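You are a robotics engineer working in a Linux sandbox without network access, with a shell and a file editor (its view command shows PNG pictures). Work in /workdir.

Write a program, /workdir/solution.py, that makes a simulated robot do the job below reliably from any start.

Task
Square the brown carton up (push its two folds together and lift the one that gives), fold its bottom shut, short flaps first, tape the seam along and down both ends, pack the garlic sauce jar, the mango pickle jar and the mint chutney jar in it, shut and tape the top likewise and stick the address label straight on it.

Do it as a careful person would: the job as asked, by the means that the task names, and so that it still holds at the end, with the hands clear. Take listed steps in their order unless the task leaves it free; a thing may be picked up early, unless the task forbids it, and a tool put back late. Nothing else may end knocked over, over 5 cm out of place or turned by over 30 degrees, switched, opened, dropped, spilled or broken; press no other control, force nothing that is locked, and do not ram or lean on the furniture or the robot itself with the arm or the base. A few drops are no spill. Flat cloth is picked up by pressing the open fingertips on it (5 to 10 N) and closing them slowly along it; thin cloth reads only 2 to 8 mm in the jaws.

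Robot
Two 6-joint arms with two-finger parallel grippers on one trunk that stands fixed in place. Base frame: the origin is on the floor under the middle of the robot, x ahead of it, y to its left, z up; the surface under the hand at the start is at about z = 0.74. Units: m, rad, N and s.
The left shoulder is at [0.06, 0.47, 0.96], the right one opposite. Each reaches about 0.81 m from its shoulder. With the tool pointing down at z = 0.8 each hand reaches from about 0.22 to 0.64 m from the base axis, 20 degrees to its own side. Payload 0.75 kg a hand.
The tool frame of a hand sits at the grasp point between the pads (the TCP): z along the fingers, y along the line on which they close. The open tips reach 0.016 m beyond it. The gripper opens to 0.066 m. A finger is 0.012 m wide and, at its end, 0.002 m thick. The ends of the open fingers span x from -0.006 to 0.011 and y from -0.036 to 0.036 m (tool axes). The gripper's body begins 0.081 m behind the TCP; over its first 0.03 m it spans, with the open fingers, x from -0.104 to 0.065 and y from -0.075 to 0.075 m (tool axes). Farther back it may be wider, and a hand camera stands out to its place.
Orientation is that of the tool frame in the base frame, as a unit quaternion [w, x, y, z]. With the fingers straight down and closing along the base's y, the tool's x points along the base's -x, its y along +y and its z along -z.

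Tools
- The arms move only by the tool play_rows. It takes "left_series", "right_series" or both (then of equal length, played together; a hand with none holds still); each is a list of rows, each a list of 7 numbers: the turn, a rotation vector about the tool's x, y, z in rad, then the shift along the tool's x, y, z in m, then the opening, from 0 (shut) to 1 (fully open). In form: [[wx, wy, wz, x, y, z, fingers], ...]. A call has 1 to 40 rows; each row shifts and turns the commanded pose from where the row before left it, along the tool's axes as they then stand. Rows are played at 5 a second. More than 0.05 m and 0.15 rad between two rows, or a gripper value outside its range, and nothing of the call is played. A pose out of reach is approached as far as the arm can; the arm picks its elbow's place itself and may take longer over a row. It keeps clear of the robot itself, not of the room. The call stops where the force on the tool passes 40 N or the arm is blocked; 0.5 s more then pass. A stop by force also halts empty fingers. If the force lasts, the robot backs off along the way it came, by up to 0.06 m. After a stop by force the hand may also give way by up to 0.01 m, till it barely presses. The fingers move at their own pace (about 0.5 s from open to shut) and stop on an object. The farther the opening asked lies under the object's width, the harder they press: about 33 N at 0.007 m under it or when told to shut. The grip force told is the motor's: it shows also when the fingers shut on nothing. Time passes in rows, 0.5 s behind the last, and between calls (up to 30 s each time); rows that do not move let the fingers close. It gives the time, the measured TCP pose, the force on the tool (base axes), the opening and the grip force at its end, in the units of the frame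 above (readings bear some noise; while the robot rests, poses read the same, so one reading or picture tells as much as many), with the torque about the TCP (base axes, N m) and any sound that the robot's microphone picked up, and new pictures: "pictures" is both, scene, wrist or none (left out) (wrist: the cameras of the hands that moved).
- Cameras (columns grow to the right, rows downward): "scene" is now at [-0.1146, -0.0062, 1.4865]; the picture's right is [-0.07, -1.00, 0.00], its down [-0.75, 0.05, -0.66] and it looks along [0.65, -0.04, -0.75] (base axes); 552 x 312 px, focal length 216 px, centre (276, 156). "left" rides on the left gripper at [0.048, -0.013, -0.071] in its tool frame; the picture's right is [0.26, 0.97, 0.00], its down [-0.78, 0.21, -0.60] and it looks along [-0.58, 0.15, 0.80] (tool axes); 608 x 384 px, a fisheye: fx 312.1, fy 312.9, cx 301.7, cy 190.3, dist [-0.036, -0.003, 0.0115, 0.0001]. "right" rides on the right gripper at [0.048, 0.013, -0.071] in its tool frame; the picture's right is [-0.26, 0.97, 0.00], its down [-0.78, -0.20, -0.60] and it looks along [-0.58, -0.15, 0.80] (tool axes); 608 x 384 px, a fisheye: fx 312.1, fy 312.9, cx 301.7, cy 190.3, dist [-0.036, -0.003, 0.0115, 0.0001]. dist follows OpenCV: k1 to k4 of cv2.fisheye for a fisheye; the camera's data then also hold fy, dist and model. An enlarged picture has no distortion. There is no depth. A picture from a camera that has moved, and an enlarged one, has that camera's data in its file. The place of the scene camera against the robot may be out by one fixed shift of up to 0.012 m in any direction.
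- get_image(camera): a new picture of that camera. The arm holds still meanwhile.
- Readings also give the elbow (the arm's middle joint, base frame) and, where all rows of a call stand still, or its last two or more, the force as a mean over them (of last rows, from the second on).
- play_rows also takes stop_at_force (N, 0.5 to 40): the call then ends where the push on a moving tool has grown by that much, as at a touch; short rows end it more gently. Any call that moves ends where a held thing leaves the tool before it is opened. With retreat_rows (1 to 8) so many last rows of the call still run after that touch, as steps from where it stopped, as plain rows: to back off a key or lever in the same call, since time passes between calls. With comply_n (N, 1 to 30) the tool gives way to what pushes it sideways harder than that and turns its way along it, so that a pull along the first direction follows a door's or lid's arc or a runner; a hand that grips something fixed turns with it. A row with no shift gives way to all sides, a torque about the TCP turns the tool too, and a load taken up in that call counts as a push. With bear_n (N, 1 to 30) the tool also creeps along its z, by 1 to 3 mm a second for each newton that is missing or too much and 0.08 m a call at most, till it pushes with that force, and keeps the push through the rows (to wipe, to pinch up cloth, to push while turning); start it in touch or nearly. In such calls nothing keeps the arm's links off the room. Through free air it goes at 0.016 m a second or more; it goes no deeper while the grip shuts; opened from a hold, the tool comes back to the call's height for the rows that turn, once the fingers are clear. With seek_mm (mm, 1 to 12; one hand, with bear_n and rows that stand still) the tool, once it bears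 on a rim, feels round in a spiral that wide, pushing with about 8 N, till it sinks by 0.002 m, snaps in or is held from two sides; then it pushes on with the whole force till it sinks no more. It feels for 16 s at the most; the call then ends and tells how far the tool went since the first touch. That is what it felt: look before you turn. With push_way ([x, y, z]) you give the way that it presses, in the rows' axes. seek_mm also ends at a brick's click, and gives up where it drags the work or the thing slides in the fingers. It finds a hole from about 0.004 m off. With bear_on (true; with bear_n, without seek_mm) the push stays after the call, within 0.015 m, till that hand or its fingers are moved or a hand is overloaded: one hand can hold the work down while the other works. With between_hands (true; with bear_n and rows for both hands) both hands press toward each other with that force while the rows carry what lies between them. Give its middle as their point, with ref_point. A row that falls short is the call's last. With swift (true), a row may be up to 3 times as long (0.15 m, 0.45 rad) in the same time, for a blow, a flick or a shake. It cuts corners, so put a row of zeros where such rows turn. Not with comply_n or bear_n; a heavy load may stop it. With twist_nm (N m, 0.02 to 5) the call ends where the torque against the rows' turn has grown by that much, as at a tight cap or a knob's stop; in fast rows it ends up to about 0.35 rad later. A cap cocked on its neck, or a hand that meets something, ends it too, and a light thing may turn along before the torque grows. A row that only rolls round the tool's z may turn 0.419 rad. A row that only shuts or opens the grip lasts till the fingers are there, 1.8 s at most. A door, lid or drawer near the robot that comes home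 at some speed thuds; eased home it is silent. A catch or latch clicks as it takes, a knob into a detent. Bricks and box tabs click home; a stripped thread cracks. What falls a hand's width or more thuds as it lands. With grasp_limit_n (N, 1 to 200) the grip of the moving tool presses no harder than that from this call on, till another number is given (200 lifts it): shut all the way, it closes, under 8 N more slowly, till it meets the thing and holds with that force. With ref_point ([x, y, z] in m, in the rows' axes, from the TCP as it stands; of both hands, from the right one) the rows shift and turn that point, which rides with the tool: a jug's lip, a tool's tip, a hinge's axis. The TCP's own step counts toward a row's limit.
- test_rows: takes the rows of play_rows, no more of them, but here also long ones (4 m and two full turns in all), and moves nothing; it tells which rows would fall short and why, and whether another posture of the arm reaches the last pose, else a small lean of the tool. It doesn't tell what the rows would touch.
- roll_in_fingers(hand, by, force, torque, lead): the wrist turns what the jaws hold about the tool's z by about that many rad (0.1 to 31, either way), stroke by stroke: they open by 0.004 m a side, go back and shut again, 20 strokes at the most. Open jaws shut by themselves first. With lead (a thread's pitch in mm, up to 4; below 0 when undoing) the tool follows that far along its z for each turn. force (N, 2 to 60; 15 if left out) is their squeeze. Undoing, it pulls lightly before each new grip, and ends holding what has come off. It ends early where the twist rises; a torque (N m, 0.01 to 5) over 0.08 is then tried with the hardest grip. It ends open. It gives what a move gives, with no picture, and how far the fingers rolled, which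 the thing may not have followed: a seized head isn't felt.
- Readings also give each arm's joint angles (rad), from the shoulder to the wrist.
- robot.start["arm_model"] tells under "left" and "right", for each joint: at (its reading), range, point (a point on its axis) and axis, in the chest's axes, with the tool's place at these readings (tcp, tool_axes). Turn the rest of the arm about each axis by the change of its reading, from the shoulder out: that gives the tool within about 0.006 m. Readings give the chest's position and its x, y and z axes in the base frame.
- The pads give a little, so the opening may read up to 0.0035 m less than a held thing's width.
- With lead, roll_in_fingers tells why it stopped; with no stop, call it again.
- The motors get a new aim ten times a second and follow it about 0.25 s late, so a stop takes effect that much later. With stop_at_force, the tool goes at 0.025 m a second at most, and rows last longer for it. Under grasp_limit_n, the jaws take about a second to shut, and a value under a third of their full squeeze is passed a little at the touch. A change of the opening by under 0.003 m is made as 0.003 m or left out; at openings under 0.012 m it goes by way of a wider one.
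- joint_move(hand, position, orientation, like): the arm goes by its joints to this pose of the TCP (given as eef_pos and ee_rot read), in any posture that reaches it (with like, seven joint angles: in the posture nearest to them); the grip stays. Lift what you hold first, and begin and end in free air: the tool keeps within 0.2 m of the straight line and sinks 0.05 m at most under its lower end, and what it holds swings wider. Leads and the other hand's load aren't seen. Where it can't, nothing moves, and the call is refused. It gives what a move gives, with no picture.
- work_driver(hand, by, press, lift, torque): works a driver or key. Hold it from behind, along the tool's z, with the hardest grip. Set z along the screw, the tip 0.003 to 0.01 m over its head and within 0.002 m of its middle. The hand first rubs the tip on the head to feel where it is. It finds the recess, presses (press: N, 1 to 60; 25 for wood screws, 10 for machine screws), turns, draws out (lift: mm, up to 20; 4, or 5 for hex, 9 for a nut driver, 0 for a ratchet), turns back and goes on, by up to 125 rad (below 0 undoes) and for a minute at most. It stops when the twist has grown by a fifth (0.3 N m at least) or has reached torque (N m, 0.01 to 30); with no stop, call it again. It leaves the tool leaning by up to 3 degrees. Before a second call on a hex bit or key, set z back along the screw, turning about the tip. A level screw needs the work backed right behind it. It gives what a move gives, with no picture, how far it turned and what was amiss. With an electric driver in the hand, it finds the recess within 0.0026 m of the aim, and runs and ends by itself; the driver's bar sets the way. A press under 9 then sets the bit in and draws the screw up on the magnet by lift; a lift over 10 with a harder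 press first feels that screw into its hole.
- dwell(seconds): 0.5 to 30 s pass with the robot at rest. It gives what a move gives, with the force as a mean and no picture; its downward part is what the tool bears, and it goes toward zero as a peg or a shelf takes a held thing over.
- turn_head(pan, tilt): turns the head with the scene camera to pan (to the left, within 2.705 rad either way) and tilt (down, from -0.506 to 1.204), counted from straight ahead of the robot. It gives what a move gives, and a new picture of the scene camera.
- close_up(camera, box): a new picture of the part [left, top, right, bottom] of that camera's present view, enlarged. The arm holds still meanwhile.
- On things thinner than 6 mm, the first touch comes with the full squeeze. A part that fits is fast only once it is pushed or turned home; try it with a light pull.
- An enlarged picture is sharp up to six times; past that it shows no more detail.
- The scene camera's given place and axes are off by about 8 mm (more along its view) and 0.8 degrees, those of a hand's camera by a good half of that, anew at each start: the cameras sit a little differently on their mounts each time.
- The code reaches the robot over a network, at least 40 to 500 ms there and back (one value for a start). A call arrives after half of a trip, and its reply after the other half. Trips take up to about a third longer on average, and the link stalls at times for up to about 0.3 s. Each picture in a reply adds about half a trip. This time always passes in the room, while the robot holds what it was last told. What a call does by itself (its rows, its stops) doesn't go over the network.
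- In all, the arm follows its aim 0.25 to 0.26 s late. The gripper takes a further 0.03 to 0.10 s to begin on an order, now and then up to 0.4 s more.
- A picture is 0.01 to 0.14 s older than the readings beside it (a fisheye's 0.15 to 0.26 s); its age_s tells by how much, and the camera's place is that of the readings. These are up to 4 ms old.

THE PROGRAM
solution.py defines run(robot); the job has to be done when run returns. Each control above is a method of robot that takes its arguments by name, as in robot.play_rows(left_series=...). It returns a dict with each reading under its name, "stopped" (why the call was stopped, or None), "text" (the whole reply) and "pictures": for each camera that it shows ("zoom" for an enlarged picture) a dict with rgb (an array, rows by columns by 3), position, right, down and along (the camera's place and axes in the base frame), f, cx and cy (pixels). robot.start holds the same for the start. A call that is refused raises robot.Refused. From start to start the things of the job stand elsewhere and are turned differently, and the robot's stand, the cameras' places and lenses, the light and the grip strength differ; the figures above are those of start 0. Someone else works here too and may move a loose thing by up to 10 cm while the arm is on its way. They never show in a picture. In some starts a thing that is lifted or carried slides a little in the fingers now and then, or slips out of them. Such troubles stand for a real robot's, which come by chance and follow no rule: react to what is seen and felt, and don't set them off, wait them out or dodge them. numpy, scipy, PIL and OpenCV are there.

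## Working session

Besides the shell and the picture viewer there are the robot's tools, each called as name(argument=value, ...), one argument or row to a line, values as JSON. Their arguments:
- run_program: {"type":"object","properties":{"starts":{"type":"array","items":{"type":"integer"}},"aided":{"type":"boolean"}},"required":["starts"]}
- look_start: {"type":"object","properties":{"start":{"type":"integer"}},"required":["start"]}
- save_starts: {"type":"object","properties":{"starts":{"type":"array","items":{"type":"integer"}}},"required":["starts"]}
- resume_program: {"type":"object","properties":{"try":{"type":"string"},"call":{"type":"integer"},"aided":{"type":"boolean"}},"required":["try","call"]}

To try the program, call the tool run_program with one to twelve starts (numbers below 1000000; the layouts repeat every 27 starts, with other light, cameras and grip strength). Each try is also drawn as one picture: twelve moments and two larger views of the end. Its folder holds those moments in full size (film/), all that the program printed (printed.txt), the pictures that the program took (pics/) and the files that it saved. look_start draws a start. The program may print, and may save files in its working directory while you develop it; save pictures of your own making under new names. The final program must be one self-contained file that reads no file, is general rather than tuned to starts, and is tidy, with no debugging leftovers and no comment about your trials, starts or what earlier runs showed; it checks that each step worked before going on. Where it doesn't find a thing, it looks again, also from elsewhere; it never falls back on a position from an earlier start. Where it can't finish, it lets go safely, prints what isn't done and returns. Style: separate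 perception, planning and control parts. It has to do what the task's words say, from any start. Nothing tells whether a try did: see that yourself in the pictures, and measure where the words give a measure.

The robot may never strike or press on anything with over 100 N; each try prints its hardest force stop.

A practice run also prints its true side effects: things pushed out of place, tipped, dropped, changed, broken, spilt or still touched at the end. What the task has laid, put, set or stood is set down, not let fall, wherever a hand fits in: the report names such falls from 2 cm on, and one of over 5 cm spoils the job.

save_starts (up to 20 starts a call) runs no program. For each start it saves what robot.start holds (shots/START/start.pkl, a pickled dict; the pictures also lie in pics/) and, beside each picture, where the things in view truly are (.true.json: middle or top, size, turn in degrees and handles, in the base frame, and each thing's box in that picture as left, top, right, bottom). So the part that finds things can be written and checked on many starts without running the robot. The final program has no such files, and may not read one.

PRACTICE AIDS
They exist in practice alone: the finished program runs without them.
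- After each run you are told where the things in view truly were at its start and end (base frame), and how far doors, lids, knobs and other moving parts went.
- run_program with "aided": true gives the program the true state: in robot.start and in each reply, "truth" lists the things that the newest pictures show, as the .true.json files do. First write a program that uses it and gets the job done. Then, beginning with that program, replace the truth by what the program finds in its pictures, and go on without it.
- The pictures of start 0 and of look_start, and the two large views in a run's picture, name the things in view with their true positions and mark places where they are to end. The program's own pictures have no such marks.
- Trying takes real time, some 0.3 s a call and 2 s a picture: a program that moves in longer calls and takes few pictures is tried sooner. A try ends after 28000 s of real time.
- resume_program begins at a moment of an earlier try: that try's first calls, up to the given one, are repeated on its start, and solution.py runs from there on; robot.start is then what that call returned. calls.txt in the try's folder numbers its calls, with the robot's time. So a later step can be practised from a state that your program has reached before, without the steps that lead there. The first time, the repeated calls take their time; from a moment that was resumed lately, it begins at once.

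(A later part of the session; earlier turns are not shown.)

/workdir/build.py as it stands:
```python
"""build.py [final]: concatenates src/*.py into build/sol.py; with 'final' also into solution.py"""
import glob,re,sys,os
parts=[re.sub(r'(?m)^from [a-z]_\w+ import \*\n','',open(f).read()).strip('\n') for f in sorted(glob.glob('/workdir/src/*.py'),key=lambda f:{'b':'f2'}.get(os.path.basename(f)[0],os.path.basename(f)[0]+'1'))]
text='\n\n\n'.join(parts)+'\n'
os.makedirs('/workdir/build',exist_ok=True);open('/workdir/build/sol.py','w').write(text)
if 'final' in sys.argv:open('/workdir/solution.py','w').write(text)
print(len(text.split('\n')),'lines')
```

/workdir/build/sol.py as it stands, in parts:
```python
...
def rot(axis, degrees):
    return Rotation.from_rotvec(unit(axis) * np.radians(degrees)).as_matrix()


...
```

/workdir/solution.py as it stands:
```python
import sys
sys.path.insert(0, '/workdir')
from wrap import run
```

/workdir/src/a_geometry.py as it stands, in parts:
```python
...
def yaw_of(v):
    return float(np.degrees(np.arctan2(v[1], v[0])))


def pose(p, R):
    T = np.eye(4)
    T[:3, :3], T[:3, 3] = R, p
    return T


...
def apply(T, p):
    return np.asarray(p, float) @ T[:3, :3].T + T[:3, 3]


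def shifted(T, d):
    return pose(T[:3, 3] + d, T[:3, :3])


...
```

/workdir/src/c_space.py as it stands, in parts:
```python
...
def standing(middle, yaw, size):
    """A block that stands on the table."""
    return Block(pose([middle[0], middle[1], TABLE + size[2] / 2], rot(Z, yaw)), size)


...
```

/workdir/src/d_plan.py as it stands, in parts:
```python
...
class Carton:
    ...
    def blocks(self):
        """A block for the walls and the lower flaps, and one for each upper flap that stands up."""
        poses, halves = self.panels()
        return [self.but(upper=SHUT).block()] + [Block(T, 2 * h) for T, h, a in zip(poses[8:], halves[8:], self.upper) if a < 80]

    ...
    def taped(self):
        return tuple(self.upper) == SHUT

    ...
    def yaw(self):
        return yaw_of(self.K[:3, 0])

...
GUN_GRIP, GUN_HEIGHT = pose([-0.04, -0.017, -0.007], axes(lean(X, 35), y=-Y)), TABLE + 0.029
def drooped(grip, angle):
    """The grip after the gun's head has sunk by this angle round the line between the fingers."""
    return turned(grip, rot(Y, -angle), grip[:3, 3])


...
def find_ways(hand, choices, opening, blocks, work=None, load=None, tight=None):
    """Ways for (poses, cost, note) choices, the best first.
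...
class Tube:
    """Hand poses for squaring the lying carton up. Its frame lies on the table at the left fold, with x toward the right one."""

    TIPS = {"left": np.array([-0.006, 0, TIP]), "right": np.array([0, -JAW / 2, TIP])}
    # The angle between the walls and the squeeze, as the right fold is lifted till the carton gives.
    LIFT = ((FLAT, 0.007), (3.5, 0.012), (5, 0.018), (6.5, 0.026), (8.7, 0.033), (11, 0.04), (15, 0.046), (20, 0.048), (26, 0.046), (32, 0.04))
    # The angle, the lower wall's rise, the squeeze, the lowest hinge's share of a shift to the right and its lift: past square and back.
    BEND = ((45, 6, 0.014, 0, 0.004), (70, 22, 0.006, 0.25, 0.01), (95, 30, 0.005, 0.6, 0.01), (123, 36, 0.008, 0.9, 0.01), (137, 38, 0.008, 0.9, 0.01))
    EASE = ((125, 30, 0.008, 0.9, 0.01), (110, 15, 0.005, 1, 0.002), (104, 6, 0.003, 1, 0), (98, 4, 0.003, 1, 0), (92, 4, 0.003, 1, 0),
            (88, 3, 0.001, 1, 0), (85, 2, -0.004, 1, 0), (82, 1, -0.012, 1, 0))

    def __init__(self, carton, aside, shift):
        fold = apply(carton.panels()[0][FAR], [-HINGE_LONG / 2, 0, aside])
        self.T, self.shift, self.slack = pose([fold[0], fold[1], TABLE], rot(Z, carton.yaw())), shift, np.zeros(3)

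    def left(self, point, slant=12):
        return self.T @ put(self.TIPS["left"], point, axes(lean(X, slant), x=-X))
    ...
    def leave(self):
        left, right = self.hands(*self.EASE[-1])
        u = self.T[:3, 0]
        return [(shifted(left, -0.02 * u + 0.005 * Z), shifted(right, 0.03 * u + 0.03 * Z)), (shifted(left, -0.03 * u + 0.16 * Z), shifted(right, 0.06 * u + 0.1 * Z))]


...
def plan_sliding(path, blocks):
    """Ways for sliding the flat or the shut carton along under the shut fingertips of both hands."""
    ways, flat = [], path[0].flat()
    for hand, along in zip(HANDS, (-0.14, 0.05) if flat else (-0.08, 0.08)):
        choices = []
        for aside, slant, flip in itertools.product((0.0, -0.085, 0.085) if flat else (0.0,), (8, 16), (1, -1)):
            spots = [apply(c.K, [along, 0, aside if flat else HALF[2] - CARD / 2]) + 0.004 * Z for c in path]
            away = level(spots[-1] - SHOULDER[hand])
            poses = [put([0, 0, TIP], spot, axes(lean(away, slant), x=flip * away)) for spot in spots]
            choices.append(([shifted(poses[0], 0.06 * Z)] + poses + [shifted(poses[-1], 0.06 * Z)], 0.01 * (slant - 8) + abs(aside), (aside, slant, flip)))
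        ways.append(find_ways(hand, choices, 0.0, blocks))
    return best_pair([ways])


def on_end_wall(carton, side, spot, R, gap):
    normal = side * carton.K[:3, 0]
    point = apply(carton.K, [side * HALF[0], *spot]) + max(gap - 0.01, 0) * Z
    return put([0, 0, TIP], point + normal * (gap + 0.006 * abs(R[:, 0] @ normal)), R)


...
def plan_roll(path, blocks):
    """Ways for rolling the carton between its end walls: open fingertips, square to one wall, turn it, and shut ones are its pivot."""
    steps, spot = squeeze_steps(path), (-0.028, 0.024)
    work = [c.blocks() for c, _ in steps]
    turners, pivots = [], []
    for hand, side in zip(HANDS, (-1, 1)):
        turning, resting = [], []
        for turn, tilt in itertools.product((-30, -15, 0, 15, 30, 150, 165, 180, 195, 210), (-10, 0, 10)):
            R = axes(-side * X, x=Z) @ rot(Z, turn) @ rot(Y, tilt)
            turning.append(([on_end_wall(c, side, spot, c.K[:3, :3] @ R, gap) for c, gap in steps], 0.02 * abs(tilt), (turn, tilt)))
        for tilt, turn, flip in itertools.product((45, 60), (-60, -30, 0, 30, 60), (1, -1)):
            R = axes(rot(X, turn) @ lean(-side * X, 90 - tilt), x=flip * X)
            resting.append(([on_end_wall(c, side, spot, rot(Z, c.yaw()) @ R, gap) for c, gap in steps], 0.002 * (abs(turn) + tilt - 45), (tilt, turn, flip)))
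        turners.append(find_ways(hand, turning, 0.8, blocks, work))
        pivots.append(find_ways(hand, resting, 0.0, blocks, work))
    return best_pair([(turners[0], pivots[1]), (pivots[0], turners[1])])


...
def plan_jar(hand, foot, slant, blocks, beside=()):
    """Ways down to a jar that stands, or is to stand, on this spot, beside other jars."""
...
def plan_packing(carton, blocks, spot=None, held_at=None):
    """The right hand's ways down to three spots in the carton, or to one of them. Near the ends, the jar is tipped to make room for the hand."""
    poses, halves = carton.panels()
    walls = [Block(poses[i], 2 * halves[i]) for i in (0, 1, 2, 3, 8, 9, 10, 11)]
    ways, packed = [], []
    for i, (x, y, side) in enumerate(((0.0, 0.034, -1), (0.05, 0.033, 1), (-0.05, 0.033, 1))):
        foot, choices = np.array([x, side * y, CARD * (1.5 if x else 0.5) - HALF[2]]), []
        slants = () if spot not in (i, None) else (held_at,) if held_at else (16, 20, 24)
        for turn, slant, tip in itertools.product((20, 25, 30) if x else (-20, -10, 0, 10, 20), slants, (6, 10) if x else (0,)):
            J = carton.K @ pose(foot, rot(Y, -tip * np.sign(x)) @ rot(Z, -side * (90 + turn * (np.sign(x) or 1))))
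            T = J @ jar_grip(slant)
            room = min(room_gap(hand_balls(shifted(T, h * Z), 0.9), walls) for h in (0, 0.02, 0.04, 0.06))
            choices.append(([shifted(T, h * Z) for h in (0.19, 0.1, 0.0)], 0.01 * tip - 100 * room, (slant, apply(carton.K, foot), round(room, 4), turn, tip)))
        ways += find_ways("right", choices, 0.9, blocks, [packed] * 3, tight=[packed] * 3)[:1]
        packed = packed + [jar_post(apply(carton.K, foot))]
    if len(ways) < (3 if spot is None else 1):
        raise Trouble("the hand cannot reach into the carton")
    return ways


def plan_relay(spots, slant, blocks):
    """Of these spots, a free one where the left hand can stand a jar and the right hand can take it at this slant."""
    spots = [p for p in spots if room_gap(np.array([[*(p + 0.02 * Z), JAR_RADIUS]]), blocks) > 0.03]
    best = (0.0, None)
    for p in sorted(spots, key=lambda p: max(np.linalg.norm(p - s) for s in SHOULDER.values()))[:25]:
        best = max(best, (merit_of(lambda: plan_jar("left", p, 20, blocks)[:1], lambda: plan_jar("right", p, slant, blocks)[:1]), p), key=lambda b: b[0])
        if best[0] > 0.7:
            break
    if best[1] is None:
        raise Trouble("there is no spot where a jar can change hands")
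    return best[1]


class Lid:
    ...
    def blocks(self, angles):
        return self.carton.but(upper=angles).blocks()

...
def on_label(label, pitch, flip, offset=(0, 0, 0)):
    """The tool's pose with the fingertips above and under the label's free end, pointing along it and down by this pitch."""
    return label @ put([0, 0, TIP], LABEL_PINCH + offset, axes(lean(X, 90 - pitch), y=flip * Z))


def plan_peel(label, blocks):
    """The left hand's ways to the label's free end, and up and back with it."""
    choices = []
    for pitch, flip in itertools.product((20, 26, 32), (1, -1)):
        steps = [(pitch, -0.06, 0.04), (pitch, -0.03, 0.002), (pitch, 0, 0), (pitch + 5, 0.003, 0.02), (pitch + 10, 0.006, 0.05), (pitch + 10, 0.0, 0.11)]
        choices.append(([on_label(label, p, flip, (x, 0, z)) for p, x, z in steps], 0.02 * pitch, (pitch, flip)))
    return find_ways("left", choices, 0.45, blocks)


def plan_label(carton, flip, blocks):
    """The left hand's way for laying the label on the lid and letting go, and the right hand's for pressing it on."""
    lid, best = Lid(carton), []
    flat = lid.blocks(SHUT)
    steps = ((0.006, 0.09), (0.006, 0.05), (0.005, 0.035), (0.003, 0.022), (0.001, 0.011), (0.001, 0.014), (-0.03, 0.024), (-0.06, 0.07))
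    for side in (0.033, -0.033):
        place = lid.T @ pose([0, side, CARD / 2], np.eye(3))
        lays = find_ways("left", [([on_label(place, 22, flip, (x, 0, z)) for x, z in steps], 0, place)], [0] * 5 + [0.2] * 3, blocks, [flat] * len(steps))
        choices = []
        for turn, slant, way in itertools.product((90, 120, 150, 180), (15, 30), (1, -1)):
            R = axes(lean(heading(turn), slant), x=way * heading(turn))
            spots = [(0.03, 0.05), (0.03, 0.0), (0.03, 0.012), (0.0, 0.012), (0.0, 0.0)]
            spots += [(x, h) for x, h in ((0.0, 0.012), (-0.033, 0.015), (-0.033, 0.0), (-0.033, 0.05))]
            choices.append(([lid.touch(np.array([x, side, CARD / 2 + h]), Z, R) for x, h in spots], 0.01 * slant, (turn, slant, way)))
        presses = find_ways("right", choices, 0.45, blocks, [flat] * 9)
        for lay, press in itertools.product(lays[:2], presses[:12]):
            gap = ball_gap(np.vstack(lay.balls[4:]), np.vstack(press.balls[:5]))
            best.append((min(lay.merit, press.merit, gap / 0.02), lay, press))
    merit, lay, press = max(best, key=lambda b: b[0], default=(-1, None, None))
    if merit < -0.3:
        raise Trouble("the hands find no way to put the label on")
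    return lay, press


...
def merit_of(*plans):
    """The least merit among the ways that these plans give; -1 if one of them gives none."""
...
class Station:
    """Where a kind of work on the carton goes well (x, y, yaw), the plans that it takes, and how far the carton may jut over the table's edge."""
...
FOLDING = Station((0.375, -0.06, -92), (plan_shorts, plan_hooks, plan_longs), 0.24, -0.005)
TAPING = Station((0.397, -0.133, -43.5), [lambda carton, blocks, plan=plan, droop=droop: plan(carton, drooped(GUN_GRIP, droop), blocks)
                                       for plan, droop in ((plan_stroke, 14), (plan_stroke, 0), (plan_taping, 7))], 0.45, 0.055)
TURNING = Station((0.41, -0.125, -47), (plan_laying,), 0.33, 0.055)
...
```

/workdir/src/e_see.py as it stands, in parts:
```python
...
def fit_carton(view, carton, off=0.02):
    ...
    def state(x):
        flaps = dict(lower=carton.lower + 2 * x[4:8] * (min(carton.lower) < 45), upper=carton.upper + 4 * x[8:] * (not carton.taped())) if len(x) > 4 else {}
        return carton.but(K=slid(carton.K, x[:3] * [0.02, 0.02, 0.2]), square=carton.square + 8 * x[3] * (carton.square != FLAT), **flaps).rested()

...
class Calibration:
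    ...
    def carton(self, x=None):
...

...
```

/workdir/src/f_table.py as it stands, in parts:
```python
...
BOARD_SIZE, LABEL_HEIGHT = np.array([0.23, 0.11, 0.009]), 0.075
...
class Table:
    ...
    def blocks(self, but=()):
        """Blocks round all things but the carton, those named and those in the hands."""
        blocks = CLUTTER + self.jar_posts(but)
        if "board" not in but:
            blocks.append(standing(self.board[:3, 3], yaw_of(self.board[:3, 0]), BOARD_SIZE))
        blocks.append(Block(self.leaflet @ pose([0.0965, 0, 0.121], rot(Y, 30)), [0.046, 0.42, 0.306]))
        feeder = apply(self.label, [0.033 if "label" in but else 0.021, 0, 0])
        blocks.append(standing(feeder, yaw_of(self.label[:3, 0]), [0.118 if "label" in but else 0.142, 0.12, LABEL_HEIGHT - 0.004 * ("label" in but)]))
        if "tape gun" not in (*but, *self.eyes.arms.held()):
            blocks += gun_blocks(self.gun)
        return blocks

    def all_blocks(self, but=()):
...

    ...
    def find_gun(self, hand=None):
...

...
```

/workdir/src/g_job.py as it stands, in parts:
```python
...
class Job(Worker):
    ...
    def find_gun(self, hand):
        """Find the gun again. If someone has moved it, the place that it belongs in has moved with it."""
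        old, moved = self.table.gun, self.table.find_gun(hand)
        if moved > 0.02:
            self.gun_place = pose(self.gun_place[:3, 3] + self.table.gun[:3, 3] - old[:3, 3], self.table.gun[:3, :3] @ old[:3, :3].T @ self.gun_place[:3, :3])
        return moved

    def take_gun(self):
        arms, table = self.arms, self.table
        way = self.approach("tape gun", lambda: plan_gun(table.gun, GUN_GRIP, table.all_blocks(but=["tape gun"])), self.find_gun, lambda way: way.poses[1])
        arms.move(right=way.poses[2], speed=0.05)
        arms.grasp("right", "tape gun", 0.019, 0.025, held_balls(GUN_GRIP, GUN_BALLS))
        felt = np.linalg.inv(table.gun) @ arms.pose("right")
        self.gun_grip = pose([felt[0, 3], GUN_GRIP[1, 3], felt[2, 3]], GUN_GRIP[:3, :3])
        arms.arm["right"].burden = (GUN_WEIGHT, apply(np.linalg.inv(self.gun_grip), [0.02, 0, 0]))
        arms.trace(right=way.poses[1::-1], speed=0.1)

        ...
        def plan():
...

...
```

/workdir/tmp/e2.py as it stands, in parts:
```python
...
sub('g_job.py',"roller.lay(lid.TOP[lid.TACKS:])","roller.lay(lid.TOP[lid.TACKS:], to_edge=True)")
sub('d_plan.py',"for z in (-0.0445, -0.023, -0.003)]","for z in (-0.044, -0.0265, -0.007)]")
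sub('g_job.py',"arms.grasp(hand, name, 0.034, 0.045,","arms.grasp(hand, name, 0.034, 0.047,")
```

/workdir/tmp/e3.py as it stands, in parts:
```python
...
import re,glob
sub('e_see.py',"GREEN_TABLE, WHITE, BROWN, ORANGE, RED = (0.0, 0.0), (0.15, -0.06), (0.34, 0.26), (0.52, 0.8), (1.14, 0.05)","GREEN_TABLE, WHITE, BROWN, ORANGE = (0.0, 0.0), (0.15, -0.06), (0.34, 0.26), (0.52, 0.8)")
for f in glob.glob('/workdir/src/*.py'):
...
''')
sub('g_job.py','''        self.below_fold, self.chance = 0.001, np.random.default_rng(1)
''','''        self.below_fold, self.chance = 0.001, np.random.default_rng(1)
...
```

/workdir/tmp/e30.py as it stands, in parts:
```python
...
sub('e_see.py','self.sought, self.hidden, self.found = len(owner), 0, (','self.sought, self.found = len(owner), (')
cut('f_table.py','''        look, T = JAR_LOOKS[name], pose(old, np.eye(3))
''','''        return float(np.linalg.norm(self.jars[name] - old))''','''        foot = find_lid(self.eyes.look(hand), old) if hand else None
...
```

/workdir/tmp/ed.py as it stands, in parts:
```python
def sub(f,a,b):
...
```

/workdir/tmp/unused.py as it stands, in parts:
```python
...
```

```bash
cd /workdir/tmp; cat > e4.py <<'E'
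from ed import *
sub('d_plan.py',"(123, 36, 0.008, 0.9, 0.01), (137,","(123, 36, 0.008, 0.9, 0.01),\n            (137,")
sub('d_plan.py',"0.03 * u + 0.03 * Z)), (shifted(left","0.03 * u + 0.03 * Z)),\n                (shifted(left")
sub('d_plan.py','''            choices.append(([shifted(poses[0], 0.06 * Z)] + poses + [shifted(poses[-1], 0.06 * Z)], 0.01 * (slant - 8) + abs(aside), (aside, slant, flip)))
''','''            poses = [shifted(poses[0], 0.06 * Z)] + poses + [shifted(poses[-1], 0.06 * Z)]
            choices.append((poses, 0.01 * (slant - 8) + abs(aside), (aside, slant, flip)))
''')
sub('d_plan.py','''            resting.append(([on_end_wall(c, side, spot, rot(Z, c.yaw()) @ R, gap) for c, gap in steps], 0.002 * (abs(turn) + tilt - 45), (tilt, turn, flip)))
''','''            poses = [on_end_wall(c, side, spot, rot(Z, c.yaw()) @ R, gap) for c, gap in steps]
            resting.append((poses, 0.002 * (abs(turn) + tilt - 45), (tilt, turn, flip)))
''')
sub('d_plan.py',"(slant, apply(carton.K, foot), round(room, 4), turn, tip)))","(slant, apply(carton.K, foot))))")
sub('d_plan.py','''        best = max(best, (merit_of(lambda: plan_jar("left", p, 20, blocks)[:1], lambda: plan_jar("right", p, slant, blocks)[:1]), p), key=lambda b: b[0])
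''','''        merit = merit_of(lambda: plan_jar("left", p, 20, blocks)[:1], lambda: plan_jar("right", p, slant, blocks)[:1])
        best = max(best, (merit, p), key=lambda b: b[0])
''')
sub('d_plan.py',"(pitch + 5, 0.003, 0.02), (pitch + 10","(pitch + 5, 0.003, 0.02),\n                 (pitch + 10")
sub('d_plan.py','''        lays = find_ways("left", [([on_label(place, 22, flip, (x, 0, z)) for x, z in steps], 0, place)], [0] * 5 + [0.2] * 3, blocks, [flat] * len(steps))
''','''        poses = [on_label(place, 22, flip, (x, 0, z)) for x, z in steps]
        lays = find_ways("left", [(poses, 0, place)], [0] * 5 + [0.2] * 3, blocks, [flat] * len(steps))
''')
sub('e_see.py','''        flaps = dict(lower=carton.lower + 2 * x[4:8] * (min(carton.lower) < 45), upper=carton.upper + 4 * x[8:] * (not carton.taped())) if len(x) > 4 else {}
''','''        flaps = {} if len(x) == 4 else dict(lower=carton.lower + 2 * x[4:8] * (min(carton.lower) < 45),
                                            upper=carton.upper + 4 * x[8:] * (not carton.taped()))
''')
sub('f_table.py','''        feeder = apply(self.label, [0.033 if "label" in but else 0.021, 0, 0])
        blocks.append(standing(feeder, yaw_of(self.label[:3, 0]), [0.118 if "label" in but else 0.142, 0.12, LABEL_HEIGHT - 0.004 * ("label" in but)]))
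''','''        middle, length, height = (0.033, 0.118, LABEL_HEIGHT - 0.004) if "label" in but else (0.021, 0.142, LABEL_HEIGHT)
        blocks.append(standing(apply(self.label, middle * X), yaw_of(self.label[:3, 0]), [length, 0.12, height]))
''')
sub('g_job.py','''        old, moved = self.table.gun, self.table.find_gun(hand)
        if moved > 0.02:
            self.gun_place = pose(self.gun_place[:3, 3] + self.table.gun[:3, 3] - old[:3, 3], self.table.gun[:3, :3] @ old[:3, :3].T @ self.gun_place[:3, :3])
''','''        old, moved = self.table.gun, self.table.find_gun(hand)
        if moved > 0.02:
            new, place = self.table.gun, self.gun_place
            self.gun_place = pose(place[:3, 3] + new[:3, 3] - old[:3, 3], new[:3, :3] @ old[:3, :3].T @ place[:3, :3])
''')
sub('g_job.py','''table.all_blocks(but=["tape gun"])), self.find_gun, lambda''','''table.all_blocks(but=["tape gun"])),
                            self.find_gun, lambda''')
sub('d_plan.py','''TAPING = Station((0.397, -0.133, -43.5), [lambda carton, blocks, plan=plan, droop=droop: plan(carton, drooped(GUN_GRIP, droop), blocks)
                                       for''','''TAPING = Station((0.397, -0.133, -43.5), [lambda carton, blocks, plan=plan, droop=droop: plan(carton, drooped(GUN_GRIP, droop), blocks)
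                                          for''')
E
python3 e4.py; cd ..; python3 build.py; python3 tmp/unused.py; (python3 dry.py 1 6 14) > tmp/o1.txt 2>&1 & (python3 dry.py 15 23 26) > tmp/o2.txt 2>&1; wait; cat tmp/o1.txt tmp/o2.txt | grep -v ^steps; grep -c "LIMIT\|JUMP" tmp/dry{1,6,14,15,23,26}/log.txt
```

```text
2814 lines
150 0
layout 1
14:44:11 [317] The carton is packed, taped and labelled.
layout 6
14:44:37 [313] The carton is packed, taped and labelled.
layout 14
14:44:57 [310] The carton is packed, taped and labelled.
layout 15
14:44:11 [331] The carton is packed, taped and labelled.
layout 23
14:44:39 [318] The carton is packed, taped and labelled.
layout 26
14:45:02 [332] The carton is packed, taped and labelled.
tmp/dry1/log.txt:0
tmp/dry6/log.txt:0
tmp/dry14/log.txt:0
tmp/dry15/log.txt:0
tmp/dry23/log.txt:0
tmp/dry26/log.txt:0
```

```bash
cd /workdir && cp -r src tmp/src_096 && python3 build.py final && wc -l solution.py && head -40 solution.py && grep -n "open(\|pickle\|import " solution.py | head -30
```

```text
2814 lines
2813 solution.py
"""Squares a flat carton up, tapes its bottom, packs three jars in it, tapes its top and labels it, with two soft arms.

The parts, in their order:
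  Geometry, Arm model  poses, kinematics, and how the joints sag and stick
  Planning             free space, the hands' ways for each piece of work, and where the carton has to stand for it
  Perception           outlines fitted to pictures, the cameras' calibration, and where the things were last seen
  Control              the arms' motion, the tape gun's roller, and the steps of the job with their checks
"""
import contextlib
import functools
import itertools
import re

import cv2
import numpy as np
from scipy.optimize import least_squares
from scipy.spatial.transform import Rotation

# ======================================================================
# Geometry
# ======================================================================

X, Y, Z = np.eye(3)
CORNERS = np.array(list(itertools.product((-1, 1), repeat=3)), float)
HANDS = ("left", "right")
OTHER = {"left": "right", "right": "left"}


class Trouble(Exception):
    """A step could not be done."""


class Halted(Trouble):
    """The arms were stopped on their way."""


class Slipped(Halted):
    """A hand has lost what it held."""


9:import contextlib
10:import functools
11:import itertools
12:import re
14:import cv2
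15:import numpy as np
16:from scipy.optimize import least_squares
17:from scipy.spatial.transform import Rotation
1136:LIDS = {"garlic sauce jar": (0.37, 0.96), "mango pickle jar": (1.39, 0.11), "mint chutney jar": (-0.51, 0.43)}
1646:    def open(self):
2396:        eyes.open()
```

run_program(
  starts=[1081,1086,1094,1095,1101,1103,1105,1106,1083,1089,1097,1098],
)

```text
start 1081: the program ran to its end; ended at 1239 s after 738 calls; force stops 1, the hardest at 40 N; side effects: none; picture: runs/096_start1081/film.png
truly, at the start (base frame, m): brown carton middle [0.475, -0.11, 0.742], turned -97.0 degrees; garlic sauce jar middle [0.437, 0.245, 0.782], turned -115.0 degrees; brown carton inside top [0.431, -0.105, 0.813], turned -97.0 degrees; mango pickle jar middle [0.403, 0.172, 0.782], turned -115.0 degrees; mint chutney jar middle [0.369, 0.1, 0.782], turned -115.0 degrees; address label middle [0.591, 0.178, 0.815], turned -105.0 degrees; preserves board middle [0.403, 0.172, 0.744], turned -115.0 degrees; label feeder middle [0.623, 0.169, 0.777], turned -105.0 degrees; brown carton left bottom flap middle [0.397, -0.065, 0.748], turned to 0.0 degrees (shut 90.0, open 0.0); brown carton front bottom flap middle [0.389, -0.1, 0.742], turned to 0.0 degrees (shut 90.0, open 0.0); brown carton back bottom flap middle [0.372, -0.238, 0.751], turned to 0.0 degrees (shut 90.0, open 0.0); brown carton left wall middle [0.479, -0.075, 0.748], turned to 2.0 degrees (shut 90.0, open 0.0); red napkin middle [0.628, 0.426, 0.755], its own corners [[0.659, 0.46, 0.741], [0.709, 0.41, 0.741], [0.672, 0.348, 0.741], [0.536, 0.502, 0.741]], 32% lying open; brown carton back wall middle [0.458, -0.249, 0.751], turned to 178.0 degrees (shut 90.0, open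 0.0); brown carton left top flap middle [0.561, -0.085, 0.748], turned to 0.0 degrees (shut 90.0, open 0.0); brown carton front top flap middle [0.561, -0.121, 0.742], turned to 0.0 degrees (shut 90.0, open 0.0)
truly, at the end (base frame, m): brown carton middle [0.447, -0.081, 0.792], turned -45.0 degrees; garlic sauce jar middle [0.386, -0.069, 0.78], turned -76.0 degrees; address label middle [0.423, -0.106, 0.845], turned -135.0 degrees; striped tea towel middle [0.016, 0.63, 0.987], its own corners [[0.157, 0.637, 0.862], [-0.118, 0.643, 0.861], [-0.118, 0.621, 0.87], [0.156, 0.625, 0.869]], 6% lying open; brown carton back top flap middle [0.371, -0.158, 0.843], turned to 89.8 degrees (shut 90.0, open 0.0); brown carton back wall middle [0.346, -0.184, 0.792], turned to 90.2 degrees (shut 90.0, open 0.0); brown carton right top flap middle [0.447, -0.183, 0.839], turned to 89.9 degrees (shut 90.0, open 0.0); red tape gun middle [0.471, -0.522, 0.769], turned 19.0 degrees; brown carton right wall middle [0.472, -0.208, 0.792], turned to 89.8 degrees (shut 90.0, open 0.0); brown carton left top flap middle [0.346, -0.082, 0.839], turned to 89.9 degrees (shut 90.0, open 0.0); brown carton front top flap middle [0.422, -0.107, 0.843], turned to 90.2 degrees (shut 90.0, open 0.0); preserves board middle [0.403, 0.172, 0.744], turned -115.0 degrees
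truly, parts that move: brown carton left bottom flap turns from 90 (shut) to 0 (open) degrees: 0 at the start, 0 to 90 on the way, 89.7 at the end; brown carton front bottom flap turns from 90 (shut) to 0 (open) degrees: 0 at the start, 0 to 90.3 on the way, 90 at the end; brown carton back bottom flap turns from 90 (shut) to 0 (open) degrees: 0 at the start, -0.5 to 90.3 on the way, 90 at the end; brown carton left wall turns from 90 (shut) to 0 (open) degrees: 2 at the start, 2 to 135 on the way, 89.8 at the end; brown carton back wall turns from 90 (shut) to 0 (open) degrees: 178 at the start, 45 to 178 on the way, 90.2 at the end; brown carton left top flap turns from 90 (shut) to 0 (open) degrees: 0 at the start, 0 to 90 on the way, 89.9 at the end; brown carton front top flap turns from 90 (shut) to 0 (open) degrees: 0 at the start, -0.6 to 90.4 on the way, 90.2 at the end; brown carton right bottom flap turns from 90 (shut) to 0 (open) degrees: -0 at the start, -0.2 to 91.2 on the way, 89.7 at the end
Trouble in squaring the carton up: stopped in row 5 (left hand): the force on the tool passed its limit at 40 N (the readings are from after the stop)
The carton is packed, taped and labelled.

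start 1086: the program ran to its end; ended at 1220 s after 659 calls; force stops 0; side effects: none; picture: runs/096_start1086/film.png
truly, at the start (base frame, m): brown carton middle [0.399, -0.104, 0.742], turned -76.0 degrees; garlic sauce jar middle [0.351, 0.33, 0.782], turned -75.0 degrees; brown carton inside top [0.356, -0.115, 0.813], turned -76.0 degrees; mango pickle jar middle [0.372, 0.253, 0.782], turned -75.0 degrees; mint chutney jar middle [0.393, 0.176, 0.782], turned -75.0 degrees; address label middle [0.532, 0.211, 0.815], turned -80.0 degrees; preserves board middle [0.372, 0.253, 0.744], turned -75.0 degrees; brown carton left bottom flap middle [0.311, -0.09, 0.748], turned to 0.0 degrees (shut 90.0, open 0.0); brown carton front bottom flap middle [0.315, -0.125, 0.742], turned to 0.0 degrees (shut 90.0, open 0.0); brown carton left wall middle [0.391, -0.07, 0.748], turned to 2.0 degrees (shut 90.0, open 0.0); label feeder middle [0.565, 0.217, 0.777], turned -80.0 degrees; brown carton left top flap middle [0.471, -0.051, 0.748], turned to 0.0 degrees (shut 90.0, open 0.0); brown carton front top flap middle [0.483, -0.084, 0.742], turned to 0.0 degrees (shut 90.0, open 0.0); brown carton back bottom flap middle [0.348, -0.261, 0.751], turned to 0.0 degrees (shut 90.0, open 0.0); red napkin middle [0.578, 0.426, 0.755], its own corners [[0.609, 0.46, 0.741], [0.659, 0.41, 0.741], [0.622, 0.348, 0.741], [0.486, 0.502, 0.741]], 32% lying open; brown carton back wall middle [0.432, -0.241, 0.751], turned to 178.0 degrees (shut 90.0, open 0.0)
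truly, at the end (base frame, m): brown carton middle [0.437, -0.081, 0.792], turned -47.0 degrees; garlic sauce jar middle [0.376, -0.067, 0.78], turned 96.0 degrees; address label middle [0.408, -0.109, 0.845], turned -137.0 degrees; striped tea towel middle [-0.034, 0.63, 0.987], its own corners [[0.107, 0.637, 0.862], [-0.168, 0.643, 0.861], [-0.168, 0.621, 0.87], [0.106, 0.625, 0.869]], 6% lying open; brown carton back top flap middle [0.358, -0.155, 0.843], turned to 89.7 degrees (shut 90.0, open 0.0); brown carton back wall middle [0.332, -0.179, 0.792], turned to 90.2 degrees (shut 90.0, open 0.0); brown carton right top flap middle [0.433, -0.182, 0.839], turned to 89.9 degrees (shut 90.0, open 0.0); red tape gun middle [0.444, -0.49, 0.769], turned 11.0 degrees; preserves board middle [0.372, 0.252, 0.744], turned -75.0 degrees; brown carton right wall middle [0.457, -0.208, 0.792], turned to 89.8 degrees (shut 90.0, open 0.0); brown carton front top flap middle [0.411, -0.105, 0.843], turned to 90.2 degrees (shut 90.0, open 0.0); brown carton left top flap middle [0.336, -0.078, 0.839], turned to 89.9 degrees (shut 90.0, open 0.0)
truly, parts that move: brown carton left bottom flap turns from 90 (shut) to 0 (open) degrees: 0 at the start, 0 to 90 on the way, 89.7 at the end; brown carton front bottom flap turns from 90 (shut) to 0 (open) degrees: 0 at the start, 0 to 90.3 on the way, 90 at the end; brown carton left wall turns from 90 (shut) to 0 (open) degrees: 2 at the start, 2 to 135 on the way, 89.8 at the end; brown carton left top flap turns from 90 (shut) to 0 (open) degrees: 0 at the start, -1 to 90 on the way, 89.9 at the end; brown carton front top flap turns from 90 (shut) to 0 (open) degrees: 0 at the start, -0.2 to 90.3 on the way, 90.2 at the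 end; brown carton back bottom flap turns from 90 (shut) to 0 (open) degrees: 0 at the start, 0 to 90.3 on the way, 90 at the end; brown carton back wall turns from 90 (shut) to 0 (open) degrees: 178 at the start, 45 to 178 on the way, 90.2 at the end; brown carton back top flap turns from 90 (shut) to 0 (open) degrees: 0 at the start, -2.7 to 90.3 on the way, 89.7 at the end
The carton is packed, taped and labelled.

start 1094: the program ran to its end; ended at 1021 s after 555 calls; force stops 0; side effects: none; picture: runs/096_start1094/film.png
truly, at the start (base frame, m): brown carton middle [0.464, -0.107, 0.742], turned -76.0 degrees; garlic sauce jar middle [0.375, 0.195, 0.782], turned 65.0 degrees; brown carton inside top [0.421, -0.118, 0.813], turned -76.0 degrees; mango pickle jar middle [0.409, 0.268, 0.782], turned 65.0 degrees; mint chutney jar middle [0.443, 0.34, 0.782], turned 65.0 degrees; address label middle [0.572, 0.134, 0.815], turned -94.0 degrees; preserves board middle [0.409, 0.268, 0.744], turned 65.0 degrees; brown carton left bottom flap middle [0.376, -0.093, 0.748], turned to 0.0 degrees (shut 90.0, open 0.0); brown carton front bottom flap middle [0.38, -0.128, 0.742], turned to 0.0 degrees (shut 90.0, open 0.0); brown carton left wall middle [0.456, -0.073, 0.748], turned to 2.0 degrees (shut 90.0, open 0.0); label feeder middle [0.605, 0.132, 0.777], turned -94.0 degrees; brown carton left top flap middle [0.536, -0.053, 0.748], turned to 0.0 degrees (shut 90.0, open 0.0); brown carton back bottom flap middle [0.415, -0.264, 0.751], turned to 0.0 degrees (shut 90.0, open 0.0); brown carton front top flap middle [0.548, -0.086, 0.742], turned to 0.0 degrees (shut 90.0, open 0.0); brown carton back wall middle [0.498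, -0.243, 0.751], turned to 178.0 degrees (shut 90.0, open 0.0); red napkin middle [0.628, 0.427, 0.755], its own corners [[0.659, 0.46, 0.741], [0.709, 0.41, 0.741], [0.672, 0.349, 0.741], [0.536, 0.502, 0.741]], 32% lying open
truly, at the end (base frame, m): brown carton middle [0.438, -0.077, 0.792], turned -44.0 degrees; mint chutney jar middle [0.376, -0.067, 0.78], turned 106.0 degrees; address label middle [0.412, -0.104, 0.845], turned -133.0 degrees; striped tea towel middle [0.016, 0.63, 0.987], its own corners [[0.157, 0.637, 0.862], [-0.118, 0.643, 0.861], [-0.118, 0.621, 0.87], [0.155, 0.625, 0.869]], 6% lying open; brown carton back top flap middle [0.364, -0.156, 0.843], turned to 89.9 degrees (shut 90.0, open 0.0); brown carton back wall middle [0.34, -0.182, 0.792], turned to 90.6 degrees (shut 90.0, open 0.0); brown carton right top flap middle [0.44, -0.179, 0.839], turned to 89.9 degrees (shut 90.0, open 0.0); preserves board middle [0.409, 0.268, 0.744], turned 65.0 degrees; red tape gun middle [0.487, -0.486, 0.769], turned -9.0 degrees; brown carton right wall middle [0.466, -0.204, 0.792], turned to 89.4 degrees (shut 90.0, open 0.0); brown carton left top flap middle [0.338, -0.08, 0.839], turned to 89.9 degrees (shut 90.0, open 0.0); brown carton front top flap middle [0.414, -0.103, 0.843], turned to 90.2 degrees (shut 90.0, open 0.0)
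truly, parts that move: brown carton left bottom flap turns from 90 (shut) to 0 (open) degrees: 0 at the start, 0 to 90 on the way, 89.7 at the end; brown carton front bottom flap turns from 90 (shut) to 0 (open) degrees: 0 at the start, -0.1 to 90.3 on the way, 90 at the end; brown carton left wall turns from 90 (shut) to 0 (open) degrees: 2 at the start, 2 to 135 on the way, 89.4 at the end; brown carton left top flap turns from 90 (shut) to 0 (open) degrees: 0 at the start, 0 to 90 on the way, 89.9 at the end; brown carton back bottom flap turns from 90 (shut) to 0 (open) degrees: 0 at the start, -0.8 to 90.3 on the way, 90 at the end; brown carton front top flap turns from 90 (shut) to 0 (open) degrees: 0 at the start, -0.8 to 90.2 on the way, 90.2 at the end; brown carton back wall turns from 90 (shut) to 0 (open) degrees: 178 at the start, 45 to 178 on the way, 90.6 at the end; brown carton back top flap turns from 90 (shut) to 0 (open) degrees: 0 at the start, -1.7 to 90.3 on the way, 89.9 at the end
The carton is packed, taped and labelled.

start 1095: the program ran to its end; ended at 1242 s after 586 calls; force stops 0; side effects: none; picture: runs/096_start1095/film.png
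truly, at the start (base frame, m): brown carton middle [0.435, 0.023, 0.742], turned -96.0 degrees; garlic sauce jar middle [0.333, 0.354, 0.782], turned -96.0 degrees; brown carton inside top [0.391, 0.027, 0.813], turned -96.0 degrees; mango pickle jar middle [0.324, 0.275, 0.782], turned -96.0 degrees; mint chutney jar middle [0.315, 0.195, 0.782], turned -96.0 degrees; address label middle [0.464, 0.284, 0.815], turned -90.0 degrees; brown carton left bottom flap middle [0.357, 0.066, 0.748], turned to 0.0 degrees (shut 90.0, open 0.0); brown carton front bottom flap middle [0.349, 0.032, 0.742], turned to 0.0 degrees (shut 90.0, open 0.0); brown carton left wall middle [0.439, 0.057, 0.748], turned to 2.0 degrees (shut 90.0, open 0.0); brown carton back bottom flap middle [0.334, -0.107, 0.751], turned to 0.0 degrees (shut 90.0, open 0.0); brown carton back wall middle [0.42, -0.116, 0.751], turned to 178.0 degrees (shut 90.0, open 0.0); brown carton left top flap middle [0.521, 0.049, 0.748], turned to 0.0 degrees (shut 90.0, open 0.0); brown carton front top flap middle [0.521, 0.013, 0.742], turned to 0.0 degrees (shut 90.0, open 0.0); label feeder middle [0.497, 0.285, 0.777], turned -90.0 degrees; brown carton back top flap middle [0.506, -0.126, 0.751], turned to 0.0 degrees (shut 90.0, open 0.0); red napkin middle [0.578, 0.526, 0.755], its own corners [[0.609, 0.56, 0.741], [0.659, 0.51, 0.741], [0.622, 0.448, 0.741], [0.486, 0.602, 0.741]], 32% lying open
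truly, at the end (base frame, m): brown carton middle [0.443, -0.059, 0.792], turned -37.0 degrees; garlic sauce jar middle [0.382, -0.057, 0.78], turned 86.0 degrees; brown carton inside top [0.4, -0.117, 0.748], turned -37.0 degrees; address label middle [0.423, -0.088, 0.845], turned -127.0 degrees; preserves board middle [0.324, 0.275, 0.744], turned -96.0 degrees; red tape gun middle [0.414, -0.313, 0.769], turned 15.0 degrees; brown carton back top flap middle [0.379, -0.146, 0.843], turned to 89.9 degrees (shut 90.0, open 0.0); brown carton back wall middle [0.358, -0.175, 0.792], turned to 90.3 degrees (shut 90.0, open 0.0); brown carton right top flap middle [0.457, -0.16, 0.839], turned to 89.9 degrees (shut 90.0, open 0.0); label feeder middle [0.497, 0.285, 0.777], turned -90.0 degrees; striped tea towel middle [-0.034, 0.73, 0.987], its own corners [[0.107, 0.737, 0.862], [-0.168, 0.743, 0.861], [-0.168, 0.721, 0.87], [0.106, 0.725, 0.869]], 6% lying open; brown carton left top flap middle [0.343, -0.074, 0.839], turned to 89.9 degrees (shut 90.0, open 0.0); brown carton right wall middle [0.486, -0.181, 0.792], turned to 89.7 degrees (shut 90.0, open 0.0); brown carton front top flap middle [0.422, -0.088, 0.843], turned to 90.2 degrees (shut 90.0, open 0.0)
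truly, parts that move: brown carton left bottom flap turns from 90 (shut) to 0 (open) degrees: 0 at the start, 0 to 90 on the way, 89.7 at the end; brown carton front bottom flap turns from 90 (shut) to 0 (open) degrees: 0 at the start, 0 to 90.3 on the way, 90 at the end; brown carton left wall turns from 90 (shut) to 0 (open) degrees: 2 at the start, 2 to 135 on the way, 89.7 at the end; brown carton back bottom flap turns from 90 (shut) to 0 (open) degrees: 0 at the start, 0 to 90.3 on the way, 90 at the end; brown carton back wall turns from 90 (shut) to 0 (open) degrees: 178 at the start, 45 to 178 on the way, 90.3 at the end; brown carton left top flap turns from 90 (shut) to 0 (open) degrees: 0 at the start, 0 to 90 on the way, 89.9 at the end; brown carton front top flap turns from 90 (shut) to 0 (open) degrees: 0 at the start, -1.3 to 90.3 on the way, 90.2 at the end; brown carton back top flap turns from 90 (shut) to 0 (open) degrees: 0 at the start, -1.3 to 90.3 on the way, 89.9 at the end
The carton is packed, taped and labelled.

start 1101: the program ran to its end; ended at 1213 s after 601 calls; force stops 0; side effects: none; picture: runs/096_start1101/film.png
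truly, at the start (base frame, m): brown carton middle [0.412, -0.126, 0.742], turned -65.0 degrees; garlic sauce jar middle [0.378, 0.329, 0.782], turned -88.0 degrees; brown carton inside top [0.372, -0.144, 0.813], turned -65.0 degrees; mango pickle jar middle [0.381, 0.25, 0.782], turned -88.0 degrees; mint chutney jar middle [0.383, 0.17, 0.782], turned -88.0 degrees; address label middle [0.529, 0.181, 0.815], turned -104.0 degrees; brown carton left wall middle [0.397, -0.094, 0.748], turned to 2.0 degrees (shut 90.0, open 0.0); brown carton left bottom flap middle [0.322, -0.128, 0.748], turned to 0.0 degrees (shut 90.0, open 0.0); brown carton left top flap middle [0.472, -0.059, 0.748], turned to 0.0 degrees (shut 90.0, open 0.0); brown carton front bottom flap middle [0.334, -0.162, 0.742], turned to 0.0 degrees (shut 90.0, open 0.0); brown carton front top flap middle [0.49, -0.089, 0.742], turned to 0.0 degrees (shut 90.0, open 0.0); preserves board middle [0.381, 0.25, 0.744], turned -88.0 degrees; red napkin middle [0.578, 0.426, 0.755], its own corners [[0.609, 0.46, 0.741], [0.659, 0.41, 0.741], [0.622, 0.348, 0.741], [0.486, 0.502, 0.741]], 32% lying open; label feeder middle [0.561, 0.173, 0.777], turned -104.0 degrees; brown carton back wall middle [0.471, -0.252, 0.751], turned to 178.0 degrees (shut 90.0, open 0.0); brown carton back bottom flap middle [0.393, -0.289, 0.751], turned to 0.0 degrees (shut 90.0, open 0.0)
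truly, at the end (base frame, m): brown carton middle [0.435, -0.079, 0.792], turned -45.0 degrees; garlic sauce jar middle [0.378, -0.06, 0.78], turned 114.0 degrees; address label middle [0.409, -0.105, 0.845], turned -135.0 degrees; striped tea towel middle [-0.034, 0.63, 0.987], its own corners [[0.107, 0.637, 0.862], [-0.168, 0.643, 0.861], [-0.168, 0.621, 0.87], [0.106, 0.625, 0.869]], 6% lying open; brown carton back top flap middle [0.359, -0.156, 0.843], turned to 89.9 degrees (shut 90.0, open 0.0); red tape gun middle [0.432, -0.47, 0.769], turned 5.0 degrees; brown carton back wall middle [0.334, -0.181, 0.792], turned to 90.3 degrees (shut 90.0, open 0.0); brown carton right top flap middle [0.434, -0.18, 0.839], turned to 89.9 degrees (shut 90.0, open 0.0); preserves board middle [0.38, 0.25, 0.744], turned -88.0 degrees; brown carton right wall middle [0.46, -0.205, 0.792], turned to 89.7 degrees (shut 90.0, open 0.0); brown carton left top flap middle [0.334, -0.079, 0.839], turned to 89.9 degrees (shut 90.0, open 0.0); brown carton front top flap middle [0.409, -0.104, 0.843], turned to 90.2 degrees (shut 90.0, open 0.0)
truly, parts that move: brown carton left wall turns from 90 (shut) to 0 (open) degrees: 2 at the start, 2 to 135 on the way, 89.7 at the end; brown carton left bottom flap turns from 90 (shut) to 0 (open) degrees: 0 at the start, 0 to 103.2 on the way, 89.7 at the end; brown carton left top flap turns from 90 (shut) to 0 (open) degrees: 0 at the start, 0 to 90 on the way, 89.9 at the end; brown carton front bottom flap turns from 90 (shut) to 0 (open) degrees: 0 at the start, 0 to 90.3 on the way, 90 at the end; brown carton front top flap turns from 90 (shut) to 0 (open) degrees: 0 at the start, -0.9 to 90.3 on the way, 90.2 at the end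; brown carton back wall turns from 90 (shut) to 0 (open) degrees: 178 at the start, 45 to 178 on the way, 90.3 at the end; brown carton back bottom flap turns from 90 (shut) to 0 (open) degrees: 0 at the start, -1.5 to 90.3 on the way, 90 at the end; brown carton back top flap turns from 90 (shut) to 0 (open) degrees: 0 at the start, -1.7 to 90.3 on the way, 89.9 at the end
Trouble in looking the table over: the views of the carton do not agree
The carton is packed, taped and labelled.

start 1103: the program ran to its end; ended at 930 s after 499 calls; force stops 4, the hardest at 40 N; side effects: tape gun is still touched; picture: runs/096_start1103/film.png
truly, at the start (base frame, m): brown carton middle [0.402, -0.087, 0.742], turned -63.0 degrees; garlic sauce jar middle [0.391, 0.135, 0.782], turned 107.0 degrees; brown carton inside top [0.362, -0.107, 0.813], turned -63.0 degrees; mango pickle jar middle [0.367, 0.212, 0.782], turned 107.0 degrees; mint chutney jar middle [0.344, 0.288, 0.782], turned 107.0 degrees; address label middle [0.519, 0.273, 0.815], turned -103.0 degrees; brown carton left wall middle [0.386, -0.056, 0.748], turned to 2.0 degrees (shut 90.0, open 0.0); brown carton left bottom flap middle [0.312, -0.093, 0.748], turned to 0.0 degrees (shut 90.0, open 0.0); brown carton front bottom flap middle [0.324, -0.126, 0.742], turned to 0.0 degrees (shut 90.0, open 0.0); brown carton left top flap middle [0.46, -0.019, 0.748], turned to 0.0 degrees (shut 90.0, open 0.0); brown carton front top flap middle [0.479, -0.049, 0.742], turned to 0.0 degrees (shut 90.0, open 0.0); brown carton back wall middle [0.464, -0.212, 0.751], turned to 178.0 degrees (shut 90.0, open 0.0); brown carton back bottom flap middle [0.387, -0.251, 0.751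], turned to 0.0 degrees (shut 90.0, open 0.0); brown carton back top flap middle [0.541, -0.174, 0.751], turned to 0.0 degrees (shut 90.0, open 0.0); preserves board middle [0.367, 0.212, 0.744], turned 107.0 degrees; label feeder middle [0.551, 0.265, 0.777], turned -103.0 degrees
truly, at the end (base frame, m): brown carton middle [0.451, -0.08, 0.792], turned -44.0 degrees; mango pickle jar middle [0.468, -0.14, 0.78], turned -121.0 degrees; mint chutney jar middle [0.388, -0.07, 0.78], turned -92.0 degrees; address label middle [0.519, 0.273, 0.815], turned -103.0 degrees; red tape gun middle [0.428, -0.404, 0.769], turned -3.0 degrees; brown carton right wall middle [0.478, -0.206, 0.792], turned to 89.8 degrees (shut 90.0, open 0.0); brown carton back wall middle [0.352, -0.184, 0.793], turned to 90.2 degrees (shut 90.0, open 0.0); brown carton right top flap middle [0.453, -0.182, 0.842], turned to 85.9 degrees (shut 90.0, open 0.0); brown carton back top flap middle [0.368, -0.167, 0.87], turned to 41.0 degrees (shut 90.0, open 0.0); brown carton back bottom flap middle [0.376, -0.159, 0.742], turned to 89.9 degrees (shut 90.0, open 0.0); brown carton front top flap middle [0.434, -0.098, 0.869], turned to 42.4 degrees (shut 90.0, open 0.0); brown carton left bottom flap middle [0.35, -0.083, 0.745], turned to 89.7 degrees (shut 90.0, open 0.0); brown carton left top flap middle [0.35, -0.083, 0.842], turned to 86.0 degrees (shut 90.0, open 0.0); brown carton left wall middle [0.324, -0.058, 0.792], turned to 89.8 degrees (shut 90.0, open 0.0); preserves board middle [0.367, 0.212, 0.744], turned 107.0 degrees; folded white t-shirt middle [0.445, -0.841, 0.75], turned -91.0 degrees
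truly, parts that move: brown carton left wall turns from 90 (shut) to 0 (open) degrees: 2 at the start, 2 to 135 on the way, 89.8 at the end; brown carton left bottom flap turns from 90 (shut) to 0 (open) degrees: 0 at the start, 0 to 90 on the way, 89.7 at the end; brown carton front bottom flap turns from 90 (shut) to 0 (open) degrees: 0 at the start, 0 to 90.3 on the way, 90 at the end; brown carton left top flap turns from 90 (shut) to 0 (open) degrees: 0 at the start, 0 to 89.6 on the way, 86 at the end; brown carton front top flap turns from 90 (shut) to 0 (open) degrees: 0 at the start, -0.7 to 88.8 on the way, 42.4 at the end; brown carton back wall turns from 90 (shut) to 0 (open) degrees: 178 at the start, 45 to 178 on the way, 90.2 at the end; brown carton back bottom flap turns from 90 (shut) to 0 (open) degrees: 0 at the start, -0.5 to 90.3 on the way, 89.9 at the end; brown carton back top flap turns from 90 (shut) to 0 (open) degrees: 0 at the start, -2.6 to 87.8 on the way, 41 at the end
Trouble in packing the jars: the mint chutney jar has slipped out of the right hand
Trouble in taping the top: the tape gun has slipped out of the right hand
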